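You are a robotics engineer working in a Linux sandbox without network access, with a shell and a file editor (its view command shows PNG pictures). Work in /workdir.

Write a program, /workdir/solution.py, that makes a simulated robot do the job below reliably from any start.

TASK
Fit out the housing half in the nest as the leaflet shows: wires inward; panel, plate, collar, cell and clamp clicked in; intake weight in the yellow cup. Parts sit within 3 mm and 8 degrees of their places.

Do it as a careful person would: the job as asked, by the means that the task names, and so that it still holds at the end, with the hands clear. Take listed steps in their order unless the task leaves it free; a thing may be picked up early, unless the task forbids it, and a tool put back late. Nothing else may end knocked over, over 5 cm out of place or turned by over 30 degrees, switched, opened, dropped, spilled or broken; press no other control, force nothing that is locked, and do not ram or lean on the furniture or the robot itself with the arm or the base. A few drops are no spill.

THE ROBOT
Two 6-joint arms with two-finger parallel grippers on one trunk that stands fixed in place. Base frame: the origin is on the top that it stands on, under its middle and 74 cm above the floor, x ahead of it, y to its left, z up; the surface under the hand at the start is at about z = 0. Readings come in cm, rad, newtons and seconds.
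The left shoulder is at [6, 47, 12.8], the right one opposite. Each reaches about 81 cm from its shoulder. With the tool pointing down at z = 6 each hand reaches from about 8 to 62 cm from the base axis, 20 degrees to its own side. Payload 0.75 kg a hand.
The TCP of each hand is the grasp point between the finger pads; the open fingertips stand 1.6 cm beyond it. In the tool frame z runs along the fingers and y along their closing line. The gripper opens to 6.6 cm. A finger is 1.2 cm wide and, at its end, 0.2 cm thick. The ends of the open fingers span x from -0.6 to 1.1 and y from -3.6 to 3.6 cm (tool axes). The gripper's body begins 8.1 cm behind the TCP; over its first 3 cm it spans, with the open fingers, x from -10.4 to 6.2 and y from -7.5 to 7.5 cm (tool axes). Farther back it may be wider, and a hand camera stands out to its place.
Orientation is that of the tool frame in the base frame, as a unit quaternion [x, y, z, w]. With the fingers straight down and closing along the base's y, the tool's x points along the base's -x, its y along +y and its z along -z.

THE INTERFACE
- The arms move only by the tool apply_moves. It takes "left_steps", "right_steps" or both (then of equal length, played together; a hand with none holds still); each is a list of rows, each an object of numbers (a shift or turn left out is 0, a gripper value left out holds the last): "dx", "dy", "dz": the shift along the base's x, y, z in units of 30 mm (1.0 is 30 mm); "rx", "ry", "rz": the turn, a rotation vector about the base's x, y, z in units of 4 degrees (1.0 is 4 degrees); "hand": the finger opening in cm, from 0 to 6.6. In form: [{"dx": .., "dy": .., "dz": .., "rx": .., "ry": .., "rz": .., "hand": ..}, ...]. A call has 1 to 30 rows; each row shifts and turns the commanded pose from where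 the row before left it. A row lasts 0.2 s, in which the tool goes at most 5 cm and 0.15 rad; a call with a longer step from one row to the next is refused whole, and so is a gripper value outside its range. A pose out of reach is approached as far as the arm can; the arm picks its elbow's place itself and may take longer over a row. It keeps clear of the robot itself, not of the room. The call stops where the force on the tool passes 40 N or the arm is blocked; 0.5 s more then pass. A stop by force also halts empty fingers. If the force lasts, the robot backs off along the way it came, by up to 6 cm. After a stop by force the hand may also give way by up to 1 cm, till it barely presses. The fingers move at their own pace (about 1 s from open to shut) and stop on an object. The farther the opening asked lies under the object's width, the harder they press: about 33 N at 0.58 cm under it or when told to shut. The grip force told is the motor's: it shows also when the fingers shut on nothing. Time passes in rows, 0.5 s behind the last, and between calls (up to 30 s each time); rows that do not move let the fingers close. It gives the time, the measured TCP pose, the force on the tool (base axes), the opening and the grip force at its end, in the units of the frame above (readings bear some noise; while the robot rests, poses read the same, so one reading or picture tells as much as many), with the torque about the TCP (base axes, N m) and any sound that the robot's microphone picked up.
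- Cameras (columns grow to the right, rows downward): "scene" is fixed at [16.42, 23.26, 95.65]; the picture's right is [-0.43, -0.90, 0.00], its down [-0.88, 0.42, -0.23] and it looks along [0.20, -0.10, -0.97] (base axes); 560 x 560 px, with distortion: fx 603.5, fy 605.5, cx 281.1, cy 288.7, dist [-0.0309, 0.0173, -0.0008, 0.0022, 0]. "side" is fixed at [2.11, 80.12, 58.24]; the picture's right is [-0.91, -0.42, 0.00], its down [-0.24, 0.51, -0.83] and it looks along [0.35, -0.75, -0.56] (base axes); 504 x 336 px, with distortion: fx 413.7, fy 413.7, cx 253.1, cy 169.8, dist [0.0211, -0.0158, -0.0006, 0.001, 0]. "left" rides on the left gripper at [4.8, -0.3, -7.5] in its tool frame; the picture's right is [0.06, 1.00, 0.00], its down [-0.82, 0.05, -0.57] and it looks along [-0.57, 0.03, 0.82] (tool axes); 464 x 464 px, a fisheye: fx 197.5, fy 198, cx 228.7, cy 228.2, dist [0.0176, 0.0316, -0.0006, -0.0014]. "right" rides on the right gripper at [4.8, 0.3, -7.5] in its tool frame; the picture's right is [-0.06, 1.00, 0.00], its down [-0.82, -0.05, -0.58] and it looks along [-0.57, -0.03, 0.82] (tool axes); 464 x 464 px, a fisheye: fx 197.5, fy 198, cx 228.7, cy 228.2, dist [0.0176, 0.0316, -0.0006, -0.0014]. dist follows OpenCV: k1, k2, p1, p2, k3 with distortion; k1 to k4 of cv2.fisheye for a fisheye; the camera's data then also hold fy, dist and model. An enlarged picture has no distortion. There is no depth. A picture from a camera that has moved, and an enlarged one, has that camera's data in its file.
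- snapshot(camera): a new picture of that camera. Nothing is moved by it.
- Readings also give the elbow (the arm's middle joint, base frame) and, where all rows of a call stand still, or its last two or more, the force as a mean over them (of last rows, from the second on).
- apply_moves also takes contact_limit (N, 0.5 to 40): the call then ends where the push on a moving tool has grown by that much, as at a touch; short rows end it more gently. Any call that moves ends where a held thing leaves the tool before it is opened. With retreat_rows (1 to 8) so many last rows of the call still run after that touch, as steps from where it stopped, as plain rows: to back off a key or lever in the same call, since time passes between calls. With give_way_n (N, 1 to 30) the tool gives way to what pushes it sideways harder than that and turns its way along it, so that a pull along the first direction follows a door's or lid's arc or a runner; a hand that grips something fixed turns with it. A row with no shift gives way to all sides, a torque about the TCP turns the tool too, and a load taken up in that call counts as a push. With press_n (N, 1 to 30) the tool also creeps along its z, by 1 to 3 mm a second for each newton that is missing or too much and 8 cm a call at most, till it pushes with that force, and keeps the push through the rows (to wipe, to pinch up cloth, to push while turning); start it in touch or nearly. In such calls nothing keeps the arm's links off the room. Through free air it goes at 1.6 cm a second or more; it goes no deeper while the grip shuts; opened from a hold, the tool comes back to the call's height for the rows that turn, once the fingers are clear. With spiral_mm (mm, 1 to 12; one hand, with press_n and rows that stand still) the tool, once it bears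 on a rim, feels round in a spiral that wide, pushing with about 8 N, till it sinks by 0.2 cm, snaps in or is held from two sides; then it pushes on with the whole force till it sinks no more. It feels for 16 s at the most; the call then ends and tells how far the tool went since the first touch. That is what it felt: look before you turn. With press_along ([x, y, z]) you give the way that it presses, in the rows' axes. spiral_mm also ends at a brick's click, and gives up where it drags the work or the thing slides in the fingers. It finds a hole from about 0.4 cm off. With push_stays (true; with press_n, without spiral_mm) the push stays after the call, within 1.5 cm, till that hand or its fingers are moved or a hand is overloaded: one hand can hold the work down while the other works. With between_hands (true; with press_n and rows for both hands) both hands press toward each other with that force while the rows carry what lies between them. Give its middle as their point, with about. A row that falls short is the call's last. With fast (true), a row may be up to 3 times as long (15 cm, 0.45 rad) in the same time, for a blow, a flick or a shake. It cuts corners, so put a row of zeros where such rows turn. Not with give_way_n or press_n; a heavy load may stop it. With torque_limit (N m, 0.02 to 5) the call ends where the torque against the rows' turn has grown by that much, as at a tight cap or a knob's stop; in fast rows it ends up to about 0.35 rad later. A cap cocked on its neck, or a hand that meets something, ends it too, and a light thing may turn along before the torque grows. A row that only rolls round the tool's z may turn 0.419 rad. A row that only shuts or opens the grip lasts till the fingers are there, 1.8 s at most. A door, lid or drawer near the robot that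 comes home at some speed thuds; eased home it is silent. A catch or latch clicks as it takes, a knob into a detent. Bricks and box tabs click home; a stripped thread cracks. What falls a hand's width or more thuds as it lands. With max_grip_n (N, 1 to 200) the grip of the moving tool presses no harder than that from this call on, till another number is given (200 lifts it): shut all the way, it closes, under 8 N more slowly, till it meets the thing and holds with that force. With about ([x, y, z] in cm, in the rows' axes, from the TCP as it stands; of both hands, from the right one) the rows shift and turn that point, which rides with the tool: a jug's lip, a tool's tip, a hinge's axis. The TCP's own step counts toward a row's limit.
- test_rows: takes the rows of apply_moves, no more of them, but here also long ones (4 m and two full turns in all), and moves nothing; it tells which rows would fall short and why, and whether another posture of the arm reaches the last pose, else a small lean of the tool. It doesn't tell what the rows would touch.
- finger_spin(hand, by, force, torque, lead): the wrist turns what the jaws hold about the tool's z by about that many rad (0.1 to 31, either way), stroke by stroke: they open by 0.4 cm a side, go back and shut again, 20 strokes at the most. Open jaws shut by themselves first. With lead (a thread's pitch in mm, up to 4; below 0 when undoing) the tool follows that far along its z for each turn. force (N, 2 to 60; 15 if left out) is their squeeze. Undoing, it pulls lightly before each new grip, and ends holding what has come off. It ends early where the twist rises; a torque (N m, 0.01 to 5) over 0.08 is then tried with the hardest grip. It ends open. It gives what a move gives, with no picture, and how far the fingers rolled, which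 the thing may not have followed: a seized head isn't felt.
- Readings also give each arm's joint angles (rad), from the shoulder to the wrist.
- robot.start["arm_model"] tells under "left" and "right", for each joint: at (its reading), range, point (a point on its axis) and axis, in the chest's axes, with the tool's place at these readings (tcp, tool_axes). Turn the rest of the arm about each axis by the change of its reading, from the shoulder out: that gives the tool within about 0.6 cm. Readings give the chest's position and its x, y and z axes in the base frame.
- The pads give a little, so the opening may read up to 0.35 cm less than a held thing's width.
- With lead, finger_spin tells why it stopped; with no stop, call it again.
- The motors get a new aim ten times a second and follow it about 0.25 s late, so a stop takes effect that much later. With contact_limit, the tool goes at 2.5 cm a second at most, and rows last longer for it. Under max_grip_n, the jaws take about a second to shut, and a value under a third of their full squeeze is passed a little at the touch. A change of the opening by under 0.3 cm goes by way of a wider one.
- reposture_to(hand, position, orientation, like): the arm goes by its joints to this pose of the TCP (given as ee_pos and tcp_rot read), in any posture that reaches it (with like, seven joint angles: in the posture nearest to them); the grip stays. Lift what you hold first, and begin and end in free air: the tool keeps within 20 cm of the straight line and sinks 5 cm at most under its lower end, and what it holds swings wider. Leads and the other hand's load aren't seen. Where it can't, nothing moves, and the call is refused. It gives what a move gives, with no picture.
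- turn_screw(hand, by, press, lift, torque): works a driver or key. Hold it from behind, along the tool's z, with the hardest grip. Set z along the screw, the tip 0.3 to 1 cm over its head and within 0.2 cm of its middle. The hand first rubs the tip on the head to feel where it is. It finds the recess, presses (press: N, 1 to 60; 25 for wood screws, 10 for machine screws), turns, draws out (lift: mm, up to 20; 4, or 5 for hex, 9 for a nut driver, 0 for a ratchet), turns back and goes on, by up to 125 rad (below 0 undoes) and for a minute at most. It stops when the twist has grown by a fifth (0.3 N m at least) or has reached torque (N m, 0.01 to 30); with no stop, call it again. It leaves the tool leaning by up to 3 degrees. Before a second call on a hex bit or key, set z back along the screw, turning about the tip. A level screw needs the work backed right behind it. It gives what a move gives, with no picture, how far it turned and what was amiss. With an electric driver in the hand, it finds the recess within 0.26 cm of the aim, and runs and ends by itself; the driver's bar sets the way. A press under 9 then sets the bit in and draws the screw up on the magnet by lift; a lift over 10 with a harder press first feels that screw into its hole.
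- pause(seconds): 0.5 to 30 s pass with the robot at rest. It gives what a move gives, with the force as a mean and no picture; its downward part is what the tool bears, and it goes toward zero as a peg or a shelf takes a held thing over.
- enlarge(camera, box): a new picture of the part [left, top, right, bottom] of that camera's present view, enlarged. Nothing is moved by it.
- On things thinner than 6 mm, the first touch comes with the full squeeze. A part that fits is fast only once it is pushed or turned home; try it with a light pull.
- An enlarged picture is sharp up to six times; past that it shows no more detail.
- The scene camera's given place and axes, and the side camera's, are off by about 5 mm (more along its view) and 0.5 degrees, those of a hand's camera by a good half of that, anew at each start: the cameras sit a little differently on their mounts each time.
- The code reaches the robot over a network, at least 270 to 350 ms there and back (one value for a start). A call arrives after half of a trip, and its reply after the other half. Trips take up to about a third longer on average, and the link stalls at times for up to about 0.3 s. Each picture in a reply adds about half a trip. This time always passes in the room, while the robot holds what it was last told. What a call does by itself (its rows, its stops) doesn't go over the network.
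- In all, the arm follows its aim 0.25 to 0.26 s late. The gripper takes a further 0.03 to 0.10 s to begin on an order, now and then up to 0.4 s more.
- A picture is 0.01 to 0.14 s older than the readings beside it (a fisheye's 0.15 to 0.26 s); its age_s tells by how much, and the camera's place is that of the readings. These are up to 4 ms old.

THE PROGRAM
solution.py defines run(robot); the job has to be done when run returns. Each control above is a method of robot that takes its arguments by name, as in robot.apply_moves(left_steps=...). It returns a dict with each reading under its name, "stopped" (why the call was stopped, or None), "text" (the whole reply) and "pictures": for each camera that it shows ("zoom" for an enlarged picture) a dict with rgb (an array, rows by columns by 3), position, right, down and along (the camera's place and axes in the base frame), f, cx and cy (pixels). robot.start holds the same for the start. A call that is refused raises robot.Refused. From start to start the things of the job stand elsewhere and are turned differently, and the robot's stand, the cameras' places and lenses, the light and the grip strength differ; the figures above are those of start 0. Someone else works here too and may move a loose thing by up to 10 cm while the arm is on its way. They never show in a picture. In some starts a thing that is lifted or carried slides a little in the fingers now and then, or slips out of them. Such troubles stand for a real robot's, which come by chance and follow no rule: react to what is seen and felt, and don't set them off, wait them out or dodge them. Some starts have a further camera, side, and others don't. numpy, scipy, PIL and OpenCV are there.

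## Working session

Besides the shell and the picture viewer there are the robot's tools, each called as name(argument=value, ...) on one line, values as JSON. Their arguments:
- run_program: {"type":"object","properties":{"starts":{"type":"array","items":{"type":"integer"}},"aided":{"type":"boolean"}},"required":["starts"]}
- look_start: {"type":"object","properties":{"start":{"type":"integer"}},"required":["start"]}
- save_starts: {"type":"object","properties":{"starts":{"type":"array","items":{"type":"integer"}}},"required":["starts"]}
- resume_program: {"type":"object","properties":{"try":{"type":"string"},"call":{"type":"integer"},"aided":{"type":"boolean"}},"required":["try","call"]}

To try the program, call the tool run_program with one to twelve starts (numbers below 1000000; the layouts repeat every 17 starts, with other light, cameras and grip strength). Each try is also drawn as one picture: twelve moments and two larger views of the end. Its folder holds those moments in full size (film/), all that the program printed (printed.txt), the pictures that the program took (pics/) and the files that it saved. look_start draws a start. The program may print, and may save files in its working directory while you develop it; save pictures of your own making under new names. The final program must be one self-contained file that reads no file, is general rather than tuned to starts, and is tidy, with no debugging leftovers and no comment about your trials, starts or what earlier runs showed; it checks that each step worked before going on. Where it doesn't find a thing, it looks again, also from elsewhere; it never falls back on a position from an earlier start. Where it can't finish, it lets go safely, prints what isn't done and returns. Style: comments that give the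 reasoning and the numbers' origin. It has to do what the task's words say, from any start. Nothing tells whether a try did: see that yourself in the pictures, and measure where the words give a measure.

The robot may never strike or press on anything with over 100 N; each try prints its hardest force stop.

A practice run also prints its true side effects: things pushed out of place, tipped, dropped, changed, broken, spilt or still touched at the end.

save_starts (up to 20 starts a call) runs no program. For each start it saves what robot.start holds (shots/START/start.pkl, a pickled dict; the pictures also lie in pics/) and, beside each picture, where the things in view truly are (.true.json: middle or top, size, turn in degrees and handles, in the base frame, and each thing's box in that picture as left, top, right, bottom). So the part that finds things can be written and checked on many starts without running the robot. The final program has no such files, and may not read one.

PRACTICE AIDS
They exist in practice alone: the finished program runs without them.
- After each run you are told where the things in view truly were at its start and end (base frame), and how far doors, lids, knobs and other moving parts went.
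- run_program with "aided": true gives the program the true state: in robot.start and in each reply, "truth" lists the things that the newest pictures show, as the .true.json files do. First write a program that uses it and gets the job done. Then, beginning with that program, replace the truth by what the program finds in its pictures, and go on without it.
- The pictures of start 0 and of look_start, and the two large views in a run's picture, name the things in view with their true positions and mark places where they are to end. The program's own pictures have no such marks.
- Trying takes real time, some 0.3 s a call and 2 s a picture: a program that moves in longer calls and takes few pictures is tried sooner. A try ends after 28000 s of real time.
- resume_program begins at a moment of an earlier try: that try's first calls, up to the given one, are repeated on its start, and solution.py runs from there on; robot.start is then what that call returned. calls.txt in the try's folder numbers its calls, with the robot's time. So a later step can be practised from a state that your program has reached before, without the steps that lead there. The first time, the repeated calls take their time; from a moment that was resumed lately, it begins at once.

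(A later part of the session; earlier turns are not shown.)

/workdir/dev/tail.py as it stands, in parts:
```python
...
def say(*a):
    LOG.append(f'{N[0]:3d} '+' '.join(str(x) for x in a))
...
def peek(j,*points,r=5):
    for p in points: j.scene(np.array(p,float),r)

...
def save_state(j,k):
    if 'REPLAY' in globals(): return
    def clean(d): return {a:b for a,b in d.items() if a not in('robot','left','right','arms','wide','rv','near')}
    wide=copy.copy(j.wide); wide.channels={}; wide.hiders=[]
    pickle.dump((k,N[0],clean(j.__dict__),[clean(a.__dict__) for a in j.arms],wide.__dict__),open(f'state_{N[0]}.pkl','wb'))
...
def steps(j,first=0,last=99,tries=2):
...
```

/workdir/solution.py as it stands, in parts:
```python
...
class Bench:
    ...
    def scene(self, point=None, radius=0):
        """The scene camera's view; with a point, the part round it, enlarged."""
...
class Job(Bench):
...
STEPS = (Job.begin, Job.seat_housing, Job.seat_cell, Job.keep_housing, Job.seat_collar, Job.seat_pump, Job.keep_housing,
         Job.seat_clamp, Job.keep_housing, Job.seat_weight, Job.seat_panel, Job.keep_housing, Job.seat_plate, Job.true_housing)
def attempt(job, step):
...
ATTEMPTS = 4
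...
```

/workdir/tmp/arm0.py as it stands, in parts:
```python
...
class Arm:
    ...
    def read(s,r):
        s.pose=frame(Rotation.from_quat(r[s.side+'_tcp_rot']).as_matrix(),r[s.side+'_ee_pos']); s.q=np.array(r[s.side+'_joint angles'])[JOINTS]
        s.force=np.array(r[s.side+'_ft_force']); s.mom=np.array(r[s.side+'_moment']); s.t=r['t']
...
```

```bash
cd /workdir && cat src/e_look.py src/f_hands.py
```

```text
# ---------------------------------------------------------------- looking
BENCH = (-30, 25, -35, 50)  # the part of the table, round the nest, that is searched for loose things
# Beside its own shoulder each hand is out of the scene camera's way (base frame).
PARKS = dict(left=hand(16, 64, 28, yaw=-40), right=hand(22, -32, 28))


def levelled(pose, height):
    return shift(*pose[:2, 3], height) @ turn('z', heading(pose))


def distance(a, b):
    """Between two poses, as seen from above."""
    return np.linalg.norm((a - b)[:2, 3])


class Bench:
    """What is known of the things, and the ways to find out more."""

    def __init__(self, robot):
        self.robot = robot
        self.left, self.right = self.arms = Arm(robot, 'left'), Arm(robot, 'right')
        self.poses = {}      # where each resting thing was last seen
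        self.level = set()   # those of them whose height and tilt are given by what they lie on
        self.inside = set()  # the parts that are seated in the housing
        self.last = {}       # where things were before they went out of sight

    def expect(self, name, pose):
        self.poses[name] = pose
        self.level.add(name)

    def forget(self, name):
        self.level.discard(name)
        if name in self.poses:
            self.last[name] = self.poses.pop(name)

    def resting(self):
        """The poses of all that rests, with the parts that are seated in the housing."""
        inside = self.inside if 'housing' in self.poses else ()
        return {**self.poses, **{name: self.poses['housing'] @ PLACES[name] for name in inside}}

    def park(self, arm):
        if apart(arm.read, PARKS[arm.side])[0] > 5:
            # Back along the fingers first: that is away from the work, and within reach.
            if arm.pose[2, 3] < 9:
                arm.move(shift(z=max(5 - arm.pose[2, 3], 0)) @ arm.pose @ shift(z=-4), speed=6)
            arm.move(arm.base @ PARKS[arm.side], speed=15)

    def scene(self, point=None, radius=0):
        """The scene camera's view; with a point, the part round it, enlarged."""
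        if point is None:
            self.wide = view = take(self.robot, 'scene')
        else:
            view = take(self.robot, 'scene', box_round(self.wide, point, radius))
        view.pose = self.scene_pose
        return view

    def find_nest(self):
        view = take(self.robot, 'scene')
        spot = spots(view, *SHAPES['nest'], 1, (5, 60, -45, 60), .5, range(0, 180, 5), 1)[0] @ shift(z=-BOARD)
        ways = spot, spot @ shift(*2 * np.mean(BOARD_RIM, 0)) @ turn('z', 180)
        seen, share = fit_best([view], 'nest', ways, spread_of([1, 1, .7], [.5, .5, 3]), (1.2, .6, .3, .2))
        if share < .6:
            raise Trouble('the nest is not in sight')
        # What tilts the nest or lifts it off the table is the camera's own error.
        self.scene_pose = inv(seen) @ view.told
        ray = unit(seen[:3, 3] - view.told[:3, 3])
        place = seen[:3, 3] + ray * (-TABLE - seen[2, 3]) / ray[2]
        self.left.base = self.right.base = inv(shift(*place) @ turn('z', heading(seen)))
        for name, pose in dict(CRADLES, nest=np.eye(4)).items():
            self.expect(name, pose)

    def find(self, name):
        for arm in self.arms:
            self.park(arm)
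        view = self.scene()
        if name == 'housing':
            self.find_housing(view)
        elif not (name == 'clamp' and self.find_on_table(view)):
            self.find_fallen(name)

    def find_housing(self, view):
        """It lies on the table, 1 cm lower than in the nest, or tipped by the board or a stop under it."""
        guesses = [spot @ shift(z=.5) for spot in spots(view, *SHAPES['housing'], -1.5, BENCH, .4, range(0, 360, 5), 2)]
        pose, share = fit_best([view], 'housing', guesses, spread_of([1, 1, .4], [2, 2, 3]), (.6, .3, .2))
        if share < .45:
            raise Trouble('the housing is not in sight')
        self.poses['housing'] = pose

    def find_on_table(self, wide):
        """The clamp, on its feet or on its side. Black on dark green is faint from afar, so the likeliest spots are
        each enlarged. Tells whether it was found."""
        # Its origin is 0.9 cm over its feet and 0.8 cm from its sides.
        ways = [shift(z=height) @ turn('ZX', (yaw, tilt))
                for height, tilt, span in ((.9, 0, 90), (.8, 90, 180)) for yaw in range(-span, span, 10)]
        likeliest = spots(wide, *SHAPES['clamp'], TABLE + 2, BENCH, .2, range(-90, 90, 10), 24)
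        free = relief(self.resting())
        likeliest = [spot for spot in likeliest if height_over(free, put(spot, box(-1, 1, -1, 1, -2, -2))) > -.1]
        for spot in [self.last[name] for name in self.last if name == 'clamp'] + likeliest[:8]:
            spot = shift(*spot[:2, 3], TABLE)
            view = self.scene(spot[:3, 3] + [0, 0, 1], 7)
            guesses = hunt([view], 'clamp', [spot @ way for way in ways], lattice([4, 4, 0, 0, 0, 0], [.15] * 6), .15)
            # The shifts were across the line of sight; slide each guess along that line, back onto the table.
            sight = view.pose[:3, 3] - spot[:3, 3]
            guesses = [shift(*sight * (TABLE + .8 + .1 * guess[2, 2] - guess[2, 3]) / sight[2]) @ guess for guess in guesses[:5]]
            pose, share = fit_best([view], 'clamp', guesses, spread_of([.2, .2, .03], [.3, .3, 6]), (.25, .15, .1))
            if share > .75 and height_over(free, put(shift(*pose[:2, 3]), box(-1, 1, -1, 1, TABLE, TABLE))) > -.1:
                self.expect('clamp', pose)
                return True
        return False

    def find_fallen(self, name):
        """A part that has fallen lies within some 8 cm of where it was, at any height and tilt. The scene camera
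        shows roughly where; with two slanting views from the hand, the whole pose shows."""
        if name not in self.last:
            raise Trouble(f'the {name} is not in sight')
        arm, spot = self.left, levelled(self.last[name], -.5)
        others = {other: pose for other, pose in self.resting().items() if other not in ('nest', 'housing')}
        above = self.scene(spot[:3, 3], 11.5)
        above.hiders = [(MODELS[other], pose) for other, pose in others.items()]
        likely = hunt([above], name, [spot @ way for way in ATTITUDES[name][::2]], lattice([8, 8, 0, 0, 0, 0], [.25] * 6), .25)
        for _ in range(3):
            likely = [pose for pose in likely if all(distance(pose, other) > 1.2 for other in others.values())]
            if not likely:
                break
            middle = likely[0][:3, 3]
            others['tried', len(others)] = likely[0]
            self.park(arm)
            views = [self.scene(middle, 5)]
            for yaw in (-90, 0):
                # 4 cm back, the fingers are out of the way and the camera looks down at about 45 degrees.
                arm.move(hand(*middle[:2], 5, yaw, -8) @ shift(x=4), gap=6.6, speed=12)
                self.look(arm)
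                views.append(arm.picture(box_round(self.near, middle, 5.5)))
            pose, share = self.pose_in(views, name, [shift(*middle - spot[:3, 3]) @ spot @ way for way in ATTITUDES[name]])
            if share > .55:
                self.poses[name] = pose
                return
        raise Trouble(f'the {name} is not in sight')

    def pose_in(self, views, name, guesses):
        guesses = hunt(views, name, guesses, lattice([.8, .8, 2.1, 0, 0, 0], [.2, .2, .3, 1, 1, 1]), .2)
        for view in views:
            view.hiders = view.hiders + [(MODELS[other], pose) for other, pose in self.resting().items()]
        return fit_best(views, name, guesses[:10], spread_of(.3, 8), (.4, .25, .15, .1))

    def look(self, arm, focus=None, trusting=False):
        """Take pictures from the hand, and learn from them where the hand and the housing are. The thing in
        `focus` is enlarged and measured too. Returns the share of each thing's edges that agree."""
        doubt, self.near = arm.doubt.copy(), arm.picture()
        shares = self.locate(arm, [self.near], 'housing' if arm.held == 'housing' else None)
        if focus and focus != 'housing':
            pose = arm.pose @ arm.in_hand if focus == arm.held else self.poses[focus]
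            close = arm.picture(box_round(self.near, pose[:3, 3], 4))
            arm.doubt = doubt
            shares = self.locate(arm, [self.near, close], focus, trusting)
        return shares

    def see(self, arm, name, trusting=False):
        """Measure a thing. When `trusting`, a held thing is taken to sit in the fingers as it did."""
        if name == arm.held and not arm.grips():
            raise Trouble(f'the {name} has left the fingers')
        if self.look(arm, name, trusting)[name] < .45 and not trusting:
            self.forget(name)
            raise Trouble(f'the {name} is not where it should be')

    def freedom(self, arm, name, pose, trusting):
        """How a thing may have moved since it was last seen, and the moves to try if it has gone farther."""
        if name == arm.held:
            # Between flat pads a thing can only slide along them and turn about their closing line.
            # Such a turn does not show where that line is the axis of the round cell or collar.
            tilt = 0 if name in ('cell', 'collar') and abs(arm.gripped[1, 0]) > .9 else 3 if name == 'housing' else 1
            spread = spread_of([.15, .04, .08], [1, tilt + .01, 1.5]) * (.05 if trusting else 4 if name == 'housing' else 1)
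            return Freedom([name], arm.pose @ TIP, spread), lattice([.9, 0, .9, 0, .42 * bool(tilt), 0], [.15, 1, .3, 1, .07, 1])
        # The housing is light and has play in the nest, so it may always have slid a little.
        cm, degrees, names = (.15, 1, [name, *self.inside]) if name == 'housing' else (.25, 4, [name])
        tipped = spread_of(.3, 2) if name == 'housing' else spread_of(.15, 3)
        spread = spread_of([cm, cm, .03], [.3, .3, degrees]) if name in self.level else tipped
        farther = lattice([1.5, 1.5, 0, 0, 0, .07 * degrees], [.15, .15, 1, 1, 1, .018 * degrees])
        return Freedom(names, shift(*pose[:3, 3]), spread), farther

    def locate(self, arm, views, focus, trusting=False):
        tool, resting = arm.pose, self.resting()
        carried = {other.held: other.pose @ other.gripped for other in self.arms if other.held}
        poses = {**resting, **{name: pose for name, pose in carried.items() if name == focus}}
        hiders = self.left.hiders() + self.right.hiders() + [(MODELS[name], carried[name]) for name in set(carried) - {focus}]
        for view in views:
            view.pose, view.hiders = tool @ arm.mount, hiders
        loose = {name: self.freedom(arm, name, poses[name], trusting) for name in ('housing', focus) if name in poses}
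        effect = arm.effect(arm.angles)
        prior = effect @ arm.doubt @ effect.T
        # An error of the hand shows as a move of all that rests, the other way.
        pivot = frame(arm.base[:3, :3], tool[:3, 3])
        freedoms = [freedom for freedom, _ in loose.values()] + [Freedom(list(resting), pivot, prior)]
        moves = np.zeros((len(freedoms), 6))
        if len(views) > 1:
            match = fit(views, poses, freedoms, (.4, .25, .12, .07))
        else:
            # Any such error looks much like a turn of the camera, so only turns are tried: by all edges,
            # then by each thing's alone, in case another has moved.
            span, eye = np.clip(3 * np.sqrt(np.trace(prior[3:, 3:]) / 3) + .02, .05, .16), views[0].pose
            turns = lattice([0, 0, 0, span, span, .6 * span], [1, 1, 1, .016, .016, .03])
            matches = []
            for guides in (resting, *({name: pose} for name, pose in self.poses.items())):
                moves[-1] = untwist(inv(pivot) @ eye @ twist(search(views[0], guides, eye, turns, .35)) @ inv(eye) @ pivot)
                matches.append(fit(views, poses, freedoms, (.7, .45, .3, .15, .1), moves))
                if matches[-1].shares['nest'] > .65:
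                    break
            match = max(matches, key=lambda match: match.counts.total())
        for index, (name, (freedom, farther)) in enumerate(loose.items()):
            if match.shares[name] < .6 and name == (focus or 'housing') and not trusting:
                moved = match.poses[name] @ inv(poses[name]) @ freedom.pivot
                far = search(views[-1], {name: match.poses[name]}, moved, farther, .2)
                moves = match.moves.copy()
                moves[index] = untwist(twist(moves[index]) @ twist(far))
                wider = [*freedoms[:index], freedom._replace(spread=freedom.spread + np.diag(moves[index] ** 2)), *freedoms[index + 1:]]
                match = max(match, fit(views, poses, wider, (.3, .2, .12, .07), moves), key=lambda match: match.counts.total())
        back = inv(match.poses['nest'])
        arm.learn(back @ tool, match.spreads[-1])
        for name in loose:
            if name == arm.held:
                arm.in_hand = inv(tool) @ match.poses[name]
                # Small differences are the fit's own errors, and must not add up from look to look.
                if name == 'housing' or (np.array(apart(arm.in_hand, arm.gripped)) > [.3, 5]).any():
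                    arm.gripped = arm.in_hand
            else:
                step = step_between(self.poses[name], back @ match.poses[name])
                self.poses[name] = stepped(self.poses[name], step * [1, 1, 0, 0, 0, 1] if name in self.level else step)
        for view in views:
            view.pose = arm.pose @ arm.mount
        return match.shares

    def calibrate(self, arm):
        """The camera sits some 3 mm off its told place. The black fingers over the brown board show by how much."""
        for gap in (6.6, 3):
            arm.fingers(gap)
            view = arm.picture()
            view.pose = arm.mount
            view = arm.picture(box_round(view, TIP[:3, 3], 4.8))
            view.pose, view.hiders = arm.mount, []
            fingers = finger_poses(np.eye(4), arm.gap)
            start = search(view, fingers, arm.mount, lattice([.8, .8, .9, 0, 0, 0], [.1, .1, .3, 1, 1, 1]), .12)
            match = fit([view], fingers, [Freedom(fingers, arm.mount, spread_of(.5, .05))], (.25, .12, .06, .04), [start])
            if min(match.shares.values()) > .6:
                arm.mount = arm.mount @ inv(twist(match.moves[0]))
                return
        raise Trouble('the fingers are not in sight')


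# ---------------------------------------------------------------- handling
# A hold is the tool's pose in a thing's frame, the thing's width between the pads, and how much less firm it is than the best.
Hold = namedtuple('Hold', 'grip width cost', defaults=[0])
# The holds for fitting. They keep the fingertips out of the housing's pockets and off the wires and tubes. The lean
# lets the camera see past the fingers, brings the far cradles within reach and parts the hands on pump and collar.
USUAL = dict(housing=Hold(hand(-7.5, 1.27, -1.1, -2.8), 1.5), cell=Hold(hand(0, -.3, .35, 90), 5.04),
             pump=Hold(hand(0, 2.2, -.35, 90, 25), 2.42), collar=Hold(hand(0, .2, .6, -90, 25), 1.7),
             clamp=Hold(hand(0, .2, .5, -90, 25), 3.6), weight=Hold(hand(0, 2.3, -.3, -90), .6),
             panel=Hold(hand(.4, 0, 1.25, 180, 25), .57), plate=Hold(hand(.4, 0, 1.25, 180, 25), .47))
PALE = 'collar', 'panel', 'plate'


def holds(points, yaw, width, lean, depths, roll=0):
    """Holds round these points, with the fingertips so deep past them: facing either way, leaning by up to
    `lean` degrees, and rolled about the thing's y by up to `roll`. The first point and depth are the firmest."""
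    return [Hold(turn('y', rolled) @ shift(*point) @ turn('ZY', (way, leant)) @ hand(0, 0, -depth), width,
                 3 * (depths[0] - depth) + .3 * points.index(point))
            for point in points for way in (yaw, yaw - 180) for leant in range(-lean, lean + 1, 5) for depth in depths
            for rolled in range(-roll, roll + 1, 10)]


# The holds for picking up a part that has fallen.
HOLDS = dict(
    cell=holds([(x, 0, 0) for x in (0, -1, 1)], 0, 1.43, 30, (.4, .2)) + holds([(0, 0, 0)], 90, 5.04, 25, (-.1, -.35)),
    pump=holds([(0, y, 0) for y in (2.2, 1.2, .2)], 90, 2.42, 25, (.4, .2), roll=90),
    collar=holds([(0, 0, 0)], 90, 1.7, 25, (-.6,)) + holds([(-.2, 0, 0)], 0, 2.55, 90, (.4, .2)),
    clamp=holds([(0, 0, .5)], 90, 3.6, 140, (.3, 0, -.3)),
    weight=holds([(0, y, 0) for y in (2.3, 1.4)], 90, .62, 25, (.3, .15)),
    **{name: holds([(0, 0, 1.25)], 0, USUAL[name].width, 25, (0,)) + holds([(0, 0, 0)], 90, 5.64, 140, (.4, .2, 0, -.15))
       for name in ('panel', 'plate')})


def room(heights, tool, gap):
    """The least height of the gripper, its fingers this far open, over a relief."""
    # The body's span is that of the robot's description; each piece is felt along the lines between its corners.
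    pieces = [put(tool, box(-10.4, 6.2, -7.5, 7.5, -11.1, -8.1))]
    pieces += [put(pose, body.corners) for name, pose in finger_poses(tool, gap).items() for body in MODELS[name]]
    part = np.linspace(0, .5, 8)[:, None, None, None]
    return height_over(heights, np.vstack([(part * corners + (1 - part) * corners[:, None]).reshape(-1, 3) for corners in pieces]))


def slant(tool):
    """Degrees between the fingers and straight down."""
    return np.degrees(np.arccos(np.clip(-tool[2, 2], -1, 1)))


class Hands(Bench):
    """Picking up, carrying and setting down."""

    def relief(self, without):
        return relief({name: pose for name, pose in self.resting().items() if name != without})

    def pick(self, arm, name, hold, heights=(2.2,), opening=1.4):
        """Look at the thing from each of these heights, then take it."""
        def over(height):
            # The fingers come down beside the thing, as nearly from above as their closing line allows.
            tool = self.poses[name] @ hold.grip
            return shift(*height * unit([0, 0, 1] - tool[:3, 1] * tool[2, 1])) @ tool

        arm.move(over(heights[0]) @ shift(z=-3), over(heights[0]), wobble=1.3, gap=hold.width + opening)
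        for height in heights[1:]:
            self.see(arm, name)
            settle({arm: over(height)}, .25)
        self.see(arm, name)
        if not arm.is_at(over(heights[-1]), .4):
            settle({arm: over(heights[-1])}, .25)
            self.see(arm, name)
        wanted = over(0)
        self.forget(name)
        settle({arm: wanted}, .15)
        arm.fingers(0)
        # The pads centre the thing and square it up; along them it stays where it was.
        offset = untwist(inv(arm.pose @ TIP) @ wanted @ TIP) * [1, 0, 1, 0, 1, 0]
        arm.held, arm.width, arm.goal, arm.snapped = name, hold.width, None, False
        arm.gripped = arm.in_hand = TIP @ twist(offset) @ inv(hold.grip @ TIP)
        if not arm.grips():
            raise Trouble(f'the fingers missed the {name}')

    def let_go(self, arm, wider=.8):
        """Open a little, so as not to shove what stands near, and rise from the thing."""
        self.last[arm.held], arm.held = arm.pose @ arm.in_hand, None
        arm.fingers(arm.width + wider)
        self.withdraw(arm)

    def withdraw(self, arm):
        tool = arm.pose
        arm.move(shift(*4.5 * unit([0, 0, 1] - tool[:3, 1] * tool[2, 1])) @ tool, speed=5)

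    def place(self, name):
        return PLACES[name] if name in ('housing', 'weight') else self.poses['housing'] @ PLACES[name]

    def over(self, arm, height, x=0, y=0):
        """The tool's pose that has the held thing so high over where it is bound for, and so far aside."""
        # The collar's flange has to pass the inner end of its seat, so it gets 1 mm of room on that side.
        goal = shift(.1 * (arm.held == 'collar')) @ self.place(arm.held) if arm.goal is None else arm.goal
        return shift(x, y, height) @ goal @ inv(arm.in_hand)

    def carry(self, arms, clear, *way):
        """Lift what the arms hold to the height `clear` over where it is bound for, and take it along a way
        of (height, x, y) from there."""
        rises = {arm: self.over(arm, clear)[2, 3] - arm.pose[2, 3] for arm in arms}
        if max(rises.values()) > .2:
            move({arm: [shift(z=max(rise, 0)) @ arm.pose] for arm, rise in rises.items()}, speed=5)
        move({arm: [self.over(arm, *point) for point in way] for arm in arms}, speed=6, wobble=1.3)

    def bring(self, arms, heights, within=.1):
        """Lower what the arms hold by stages, with a look before each."""
        for height in heights:
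            for arm in arms:
                # Over the white housing a white part shows too few edges to be measured anew.
                self.see(arm, arm.held, trusting=arm.held in PALE and arm.goal is None)
            settle({arm: self.over(arm, height) for arm in arms}, within if height == heights[-1] else .2)

    def set_down(self, arm, goal, gap=.15):
        """Take the held thing to a pose and let it go this high over it."""
        arm.goal = goal
        now = arm.pose @ arm.in_hand
        if distance(now, goal) < 1.5 and apart(now, goal)[1] < 20:
            self.carry([arm], 1.3, [1.3])
            self.bring([arm], (gap,))
        else:
            # 4 cm over the housing's rim, the longest part clears all that is fitted.
            clear = max(4, min(now[2, 3] + 2.5, 5)) - goal[2, 3]
            self.carry([arm], clear, [clear], [2.4])
            self.bring([arm], (1.5, gap))
        self.let_go(arm)

    def lower(self, arm):
        """Set the held thing down on whatever is straight under it."""
        heights, pose = self.relief(arm.held), arm.pose @ arm.in_hand
        corners = put(pose, np.vstack([piece.corners for piece in MODELS[arm.held]]))
        fall = min(height_over(heights, corners), room(heights, arm.pose, arm.gap + .8)) - .2
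        if fall > 0:
            arm.move(shift(z=-fall) @ arm.pose, speed=3)
        self.let_go(arm)

    def plan(self, name, goals):
        """The arm, hold and goal with which a part can be taken as it lies and set down, with the gripper clear
        of all else at both ends and as upright as may be. Each goal comes with a cost."""
        pose, heights, plans = self.poses[name], self.relief(name), []
        for hold in HOLDS[name]:
            start = pose @ hold.grip
            if slant(start) < 60 and (spare := min(room(heights, start, hold.width + way) for way in (0, 1, 1.3))) > .05:
                for cost, goal in goals:
                    end = goal @ hold.grip
                    if slant(end) < 60 and room(heights, shift(z=.15) @ end, hold.width + .8) > .05:
                        # A hand that slants by 30 degrees is as unwelcome as 2 mm less room or a half turn.
                        cost += (slant(start) ** 2 + slant(end) ** 2) / 1000 + apart(start, end)[1] / 200
                        plans.append((cost + hold.cost - 4 * min(spare, .3), hold, goal))
        for _, hold, goal in sorted(plans, key=lambda plan: plan[0]):
            ends = pose @ hold.grip, goal @ hold.grip
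            for arm in self.arms:
                if all(arm.reaches(shift(z=z) @ end) for end in ends for z in (0, 4.5)) \
                        and abs(arm.solve(ends[0])[0][5] - arm.solve(ends[1])[0][5]) < 3:
                    return arm, hold, goal
        raise Trouble(f'the {name} lies out of the fingers\' reach')

    def shift_part(self, name, goals, gap=.15):
        """Take a part as it lies and set it down at one of these goals. How it then lies has to be seen anew."""
        arm, hold, goal = self.plan(name, goals)
        for other in self.arms:
            if other is not arm:
                self.park(other)
        self.pick(arm, name, hold, (3.5, 2), opening=1)
        self.set_down(arm, goal, gap)
```

```bash
cd /workdir && cat src/g_job.py dev/tail.py build.py tmp/main.py S L R
```

```text
# ---------------------------------------------------------------- the job
# The table beside the board, where the housing came from, is free for standing the clamp up.
SPARE = shift(-7, 21, TABLE)


class Job(Hands):
    """The leaflet's steps. Each can be taken up again from whatever state a mishap has left."""

    def begin(self):
        """Find the nest, and let each hand learn its camera's place and its own error over the bare board."""
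        self.park(self.right)
        self.park(self.left)
        self.find_nest()
        self.find('housing')
        for arm, y in ((self.right, -9), (self.left, -3)):
            arm.move(hand(-9, 2 * y + 15 * (arm is self.left), 20), hand(-9, y, 6.5), speed=15, wobble=1.3)
            self.calibrate(arm)
            self.look(arm)
            if arm is self.right:
                self.park(arm)
        self.withdraw(self.left)

    def homes(self, name):
        """Where a part can be put to be taken afresh, each with a cost."""
        if name == 'clamp':
            return [(cost, SPARE @ shift(z=height) @ turn('ZX', (yaw, tilt))) for yaw in range(-180, 180, 30)
                    for cost, height, tilt in ((0, .9, 0), (8, .8, 90), (8, .8, -90))]
        if name == 'pump':
            return [(abs(roll) / 5, CRADLES[name] @ turn('y', roll)) for roll in (0, -30, 30, -60, 60)]
        return [(0, CRADLES[name])]

    def handy(self, name):
        """Whether a part lies so that it can be taken with its usual hold."""
        pose, hold = self.poses[name], USUAL[name]
        if name in ('pump', 'collar'):
            # Both hands have to fit, and the tube must not be strained.
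            cm, degrees = apart(pose, CRADLES[name])
            return cm < 1.2 and degrees < 16
        tool = pose @ hold.grip
        return (pose[2, 2] > np.cos(np.radians(25)) and room(self.relief(name), tool, hold.width + 1.4) > .05
                and self.left.reaches(tool) and self.left.reaches(shift(z=4.5) @ tool))

    def present(self, name):
        """Find a part if it is not known, and put it back the right way up if it lies awkwardly."""
        for _ in range(4):
            if name not in self.poses:
                self.find(name)
            pose = self.poses[name]
            if name in ('cell', 'collar'):
                # Round, so any side may count as the top.
                self.poses[name] = pose @ turn('x', -np.degrees(np.arctan2(pose[2, 1], pose[2, 2])))
            if name == 'clamp' and abs(heading(pose)) > 90:
                # Alike from both ends, so the nearer way round will do.
                self.poses[name] = pose @ turn('z', 180)
            if self.handy(name):
                return
            self.shift_part(name, self.homes(name))
        raise Trouble(f'the {name} will not lie so that it can be taken')

    def fetch(self, arm, name, *heights):
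        if arm.held != name:
            self.present(name)
            for other in self.arms:
                if other is not arm and not other.held:
                    self.park(other)
            self.pick(arm, name, USUAL[name], *heights)

    def click(self, arm):
        """A part snaps in under some 5 N; the second push is for one that rubs."""
        name = arm.held
        for newtons in (9, 14):
            if not arm.snapped:
                arm.press(self.over(arm, 0), newtons)
        if not arm.snapped:
            raise Trouble(f'the {name} did not click in')
        self.inside.add(name)
        self.let_go(arm)

    def housing_off(self):
        """How far (cm) the housing's corners are from their places, sideways and upward."""
        corners = np.array([(0, -10, 0), (0, 10, 0), (-13, 8, 0)])
        off = put(self.poses['housing'], corners) - corners
        return np.linalg.norm(off[:, :2], axis=1).max(), off[:, 2].max()

    def housing_sits(self, within):
        """A look from the left hand, which leaves the housing's height open."""
        arm = self.left
        if distance(arm.pose, shift(-3)) > 16:
            arm.move(hand(-5, 3, 7, -40), speed=12)
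        self.level.discard('housing')
        self.see(arm, 'housing')
        aside, up = self.housing_off()
        if aside > within or up > .35:
            return False
        self.expect('housing', levelled(self.poses['housing'], 0))
        return True

    def seat_housing(self, within=.5):
        arm = self.left
        if arm.held != 'housing':
            if 'housing' not in self.poses:
                self.find('housing')
            self.pick(arm, 'housing', USUAL['housing'], (4, 2.5) if self.housing_off()[0] < 1.5 else (8, 2.5), 2.5)
        cm, degrees = apart(arm.pose @ arm.in_hand, PLACES['housing'])
        if cm < 1 and degrees < 4:
            self.carry([arm], .6, [.6], [.4])
            self.bring([arm], (.3,))
        else:
            self.carry([arm], 4.5, [4.5], [3])
            self.bring([arm], (2.2, 1.5), .15)
        arm.move(self.over(arm, 0), speed=3, wobble=1)
        self.let_go(arm, 2)
        self.poses['housing'] = self.last['housing']
        if not self.housing_sits(within):
            raise Trouble('the housing does not sit in the nest')

    def keep_housing(self, within=.5):
        """A push can drive the light housing up the stops' chamfers; it is then set back."""
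        if self.left.held != 'housing' and 'housing' not in self.poses:
            self.find('housing')
        if self.left.held == 'housing' or not self.housing_sits(within):
            self.seat_housing(within)

    def true_housing(self):
        """At the end it is to be well within the task's 3 mm."""
        self.keep_housing(.22)

    def seat(self, name, clear, way, heights, *looks):
        arm = self.left
        if name not in self.inside:
            self.fetch(arm, name, *looks)
            self.carry([arm], clear, *way)
            if name in PALE:
                # The way ends outside the housing, over the brown board, where a slide in the fingers shows.
                self.see(arm, name)
                arm.move(self.over(arm, way[-1][0]), self.over(arm, 2), speed=6, wobble=1.3)
            self.bring([arm], heights)
            self.click(arm)

    def seat_cell(self):
        self.seat('cell', 4, ([4], [2.5]), (1.6, .8))

    def seat_collar(self):
        """A short tube ties the collar to the pump, so a hand takes each and they travel together."""
        left, right = self.arms
        if 'collar' not in self.inside:
            if not (left.held and right.held):
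                for arm in self.arms:
                    if arm.held:
                        self.put_back(arm)
                self.present('pump')
                self.present('collar')
                self.fetch(left, 'pump')
                right.move(shift(0, -14, 11) @ CRADLES['collar'] @ USUAL['collar'].grip, speed=15)
                self.pick(right, 'collar', USUAL['collar'])
            self.forget('weight')
            self.carry(self.arms, 5, [5], [2.8])
            self.bring(self.arms, (1.8, .9))
            self.click(right)
        if right.pose[1, 3] > -20:
            right.move(shift(0, -10, 8) @ right.pose)
        self.park(right)

    def lay(self, name, cm, degrees, gap):
        """A part that does not click is looked at, and lifted into its place again till it lies this near to it."""
        for _ in range(3):
            if name in self.poses:
                self.see(self.left, name)
            else:
                self.find(name)
            pose = self.poses[name]
            if name == 'weight':
                pose = self.poses[name] = pose @ turn('y', np.degrees(np.arctan2(pose[2, 0], pose[2, 2])))
            if (np.array(apart(pose, self.place(name))) < [cm, degrees]).all():
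                return
            self.shift_part(name, [(0, self.place(name))], gap)
        raise Trouble(f'the {name} does not lie in its place')

    def seat_pump(self):
        """The fingers don't fit into the pump's box, so it is let go 6 mm over its bed."""
        arm = self.left
        if 'pump' not in self.inside:
            if arm.held:
                self.bring([arm], (.6,))
                self.let_go(arm)
                self.expect('pump', self.place('pump'))
            self.lay('pump', .28, 6, .6)
            self.forget('pump')
            self.inside.add('pump')

    def seat_clamp(self):
        self.seat('clamp', 6, ([6], [3.2]), (2.2, 1), (6, 2.5))

    def seat_weight(self):
        """Its tube is so bent that the weight has come down in the cup along with the collar, as a rule."""
        arm = self.left
        self.expect('weight', PLACES['weight'])
        arm.move(shift(z=2) @ arm.pose, shift(z=4) @ PLACES['weight'] @ USUAL['weight'].grip, wobble=1.3, gap=4)
        self.lay('weight', .25, 6, .1)

    def seat_panel(self):
        """The lamp's wires lie behind the pump's cradle and would catch on its horns. The panel rises as the cell's
        wires slacken, and goes 2.5 cm too far, so that they are drawn over the horns and come down by the housing."""
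        self.seat('panel', 3.2, ([7, 7], [9, 2], [7, -2.5, 2], [3, -2.5, 2]), (1, .5))

    def seat_plate(self):
        self.seat('plate', 3.5, ([3.5, 0, -2.3],), (1, .5))

    def put_back(self, arm):
        """Return the held part to where it can be taken afresh. The light collar cannot drag the pump far."""
        name, pose = arm.held, arm.pose @ arm.in_hand
        if arm.goal is not None:
            self.set_down(arm, arm.goal)
        elif name == 'collar' and distance(pose, CRADLES[name]) > 3.5:
            self.lower(arm)
        else:
            self.set_down(arm, SPARE @ shift(z=.9) if name == 'clamp' else CRADLES[name])
        self.forget(name)

    def recover(self, again):
        """After a mishap, see what is still in the fingers. One that has failed twice is put back, for a new hold."""
        for arm in self.arms:
            if arm.held:
                arm.fingers(0)
                if not arm.grips():
                    # What has fallen may have dragged its partner along.
                    if arm.held in ('pump', 'collar'):
                        self.forget('pump')
                        self.forget('collar')
                    self.let_go(arm)
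            elif arm.pose[2, 3] < 4:
                self.withdraw(arm)
        for arm in self.arms:
            if arm.held and arm.held != 'housing' and (arm.goal is not None or again % 2 == 0 and 'collar' not in self.inside
                                                       or again % 2 == 0 and arm.held != 'pump'):
                self.put_back(arm)

    def finish(self):
        """Leave nothing in the fingers, and the hands clear."""
        for arm in self.arms[::-1]:
            if arm.held:
                self.lower(arm)
        for arm in self.arms[::-1]:
            self.park(arm)


STEPS = (Job.begin, Job.seat_housing, Job.seat_cell, Job.keep_housing, Job.seat_collar, Job.seat_pump, Job.keep_housing,
         Job.seat_clamp, Job.keep_housing, Job.seat_weight, Job.seat_panel, Job.keep_housing, Job.seat_plate, Job.true_housing)
ATTEMPTS = 6


def attempt(job, step):
    for again in range(ATTEMPTS):
        try:
            if again:
                job.recover(again)
            step(job)
            return True
        except (Trouble, job.robot.Refused) as trouble:
            print(step.__name__, trouble)
    return False


def run(robot):
    job = Job(robot)
    for step in STEPS:
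        if not attempt(job, step):
            break
    attempt(job, Job.finish)
# ---- dev harness: records replies, logs fits
import pickle, copy, time, sys, os
np.set_printoptions(precision=2,suppress=True,linewidth=200)
def show(T): return np.r_[T[:3,3],Rotation.from_matrix(T[:3,:3]).as_euler('xyz',degrees=True)].round(2)
LOG=[]; FITS=[]; N=[0]
def say(*a):
    LOG.append(f'{N[0]:3d} '+' '.join(str(x) for x in a))
def strip(r):
    r=dict(r); r['pictures']={k:{kk:vv for kk,vv in p.items() if kk!='rgb'} for k,p in (r.get('pictures') or {}).items()}; return r
class Rec:
    def __init__(s,robot): s.r=robot; s.start=robot.start; s.Refused=robot.Refused; s.calls=[('start',{},strip(robot.start))]
    def __getattr__(s,name):
        def call(**kw):
            N[0]+=1
            try: r=getattr(s.r,name)(**kw)
            except s.Refused as e: say('REFUSED',e); s.calls.append((name,kw,str(e))); raise
            s.calls.append((name,kw,strip(r)))
            if name not in('snapshot','enlarge'):
                extra=[l for l in r['text'].split('\n') if l.strip() and not l.startswith(('t:','left_','right_','chest','left joints allow','right joints allow'))]
                if extra or r['stopped']: say('TEXT',r['stopped'],' | '.join(extra)[:300])
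            return r
        return call
_fit=fit
def fit(views,poses,freedoms,reaches,moves=None):
    m=_fit(views,poses,freedoms,reaches,moves)
    FITS.append((N[0],','.join(list(f.names)[0] for f in freedoms),[copy.copy(v) for v in views],dict(m.poses)))
    back=inv(m.poses['nest']) if len(poses)>1 and 'nest' in poses else np.eye(4); out=[]
    for f,v in zip(freedoms,m.moves):
        n=list(f.names)[0]
        out.append(f"{n} {m.shares[n]:.2f}/{m.counts[n]} "+str(np.r_[v[:3],np.degrees(v[3:])].round(2) if n in('nest','finger') else show(back@m.poses[n])))
    say('fit',len(FITS)-1,f'v{len(views)}',' | '.join(out))
    return m
_settle=settle
def settle(goals,*a,**k):
    n=N[0]; _settle(goals,*a,**k); say('settle',N[0]-n,*[step_between(g,s.pose)[:3] for s,g in goals.items()])
_fingers=Arm.fingers
def fingers(s,gap,**k):
    _fingers(s,gap,**k); say('fingers',s.side,round(gap,2),'->',s.gap,'tip',show(s.pose@TIP@DOWN))
Arm.fingers=fingers
_run=run
_print=print
def print(*a): say('PRINT',*a); 'REPLAY' in globals() or _print(*a)
def run(robot):
    rec=Rec(robot) if 'REPLAY' not in globals() else robot
    try: main(rec)
    except Exception:
        import traceback; say(traceback.format_exc()); _print(traceback.format_exc()[-300:])
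    finally:
        if 'REPLAY' not in globals():
            pickle.dump(rec.calls,open('calls.pkl','wb')); open('log.txt','w').write('\n'.join(LOG)+'\n')

def peek(j,*points,r=5):
    for p in points: j.scene(np.array(p,float),r)

_press=Arm.press
def press(s,goal,newtons,*a,**k):
    r=_press(s,goal,newtons,*a,**k); say('press',newtons,s.snapped,'off',step_between(goal,s.pose)[:3],'F',s.force); return r
Arm.press=press
def watch(j,P=None,r=7):
    if P is None:
        j.right.move(hand(-2,-32,22,yaw=85,lean=-20),hand(0,-21,12,yaw=85,lean=-25),speed=15,wobble=1); j.rv=j.right.picture(); j.rv.pose=j.right.pose@j.right.mount; return
    j.right.picture(box_round(j.rv,np.array(P,float),r))

JOBS=[]
_init=Job.__init__
def init(s,r): _init(s,r); JOBS.append(s)
Job.__init__=init

def save_state(j,k):
    if 'REPLAY' in globals(): return
    def clean(d): return {a:b for a,b in d.items() if a not in('robot','left','right','arms','wide','rv','near')}
    wide=copy.copy(j.wide); wide.channels={}; wide.hiders=[]
    pickle.dump((k,N[0],clean(j.__dict__),[clean(a.__dict__) for a in j.arms],wide.__dict__),open(f'state_{N[0]}.pkl','wb'))
def load_state(robot,path):
    k,n,d,arms,wide=pickle.load(open(path,'rb')); N[0]=n
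    j=Job.__new__(Job); j.__dict__.update(d); j.robot=robot; j.arms=[]
    for a in arms:
        arm=Arm.__new__(Arm); arm.__dict__.update(a); arm.robot=robot; j.arms.append(arm)
    j.left,j.right=j.arms=tuple(j.arms); j.wide=View.__new__(View); j.wide.__dict__.update(wide)
    if 'REPLAY' not in globals(): open('first','w').write(str(n))
    return j,k
def steps(j,first=0,last=99,tries=2):
    global ATTEMPTS; ATTEMPTS=tries
    try:
        for k,step in list(enumerate(STEPS))[first:last+1]:
            say('STEP',k,step.__name__)
            if not attempt(j,step): break
            save_state(j,k+1)
    finally:
        for a in j.arms:
            if a.held: a.fingers(a.gap+.8)
        for a in j.arms[::-1]: j.park(a)
        j.scene(); peek(j,(-2,-9,0),(0,5,0),r=8)
import sys,glob
src=''.join(open(f).read() for f in sorted(glob.glob('/workdir/src/*.py')))
open('/workdir/dev/lib.py','w').write(src)
if len(sys.argv)>1: open('/workdir/solution.py','w').write(src+''.join('\n\n'+open(f).read() for f in sys.argv[1:] if f!='final'))
def main(robot):
    steps(Job(robot))
#!/bin/bash
# S run_prefix : short summary of each run
for d in /workdir/runs/$1*; do echo "== $(basename $d) $(tail -1 $d/calls.txt | cut -c1-14)"; grep -E "PRINT|press .* False|REFUSED|Error|TEXT" $d/log.txt | grep -vE "heard: snap|None stops so" | sed 's/  */ /g' | cut -c1-150; n=$(tail -1 $d/calls.txt | cut -d' ' -f1); python3 /workdir/tmp/tr.py $(basename $d) housing,cell,pump,collar,clamp,weight,panel,plate $((n-2)) 9999 | sed 's/ [0-9]*:/ /' | tr '\n' ';'; echo; done
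#!/bin/bash
# L [from_call] [run]: log of the last run
d=${2:-$(ls -d /workdir/runs/* | tail -1)}; awk -v n=${1:-0} '$1>=n || $1!~/^[0-9]+$/' $d/log.txt | sed 's/  */ /g; s/\[ /[/g; s/ \]/]/g' | sed "s/\.\([] ]\)/\1/g; s/-0\([] ]\)/0\1/g" | cut -c1-230
#!/bin/bash
python3 /workdir/dev/replay.py "$@"
```

```bash
cd /workdir && python3 - <<'E'
import re
s=open('dev/tail.py').read()
old=s[s.index("def steps(j"):]
new='''def steps(j,first=0,last=99,tries=None):
    global ATTEMPTS; ATTEMPTS=tries or ATTEMPTS
    try:
        for k,step in list(enumerate(STEPS))[first:last+1]:
            say('STEP',k,step.__name__)
            if not attempt(j,step): break
            save_state(j,k+1)
    finally:
        attempt(j,Job.finish)
        j.scene(); peek(j,(-2,-9,0),(0,5,0),r=8)
'''
open('dev/tail.py','w').write(s.replace(old,new))
E
cat > tmp/main.py <<'E'
def main(robot):
    steps(Job(robot),tries=3)
E
python3 build.py dev/tail.py tmp/main.py && python3 -c "import ast;ast.parse(open('solution.py').read())"
```

```text
(no output)
```

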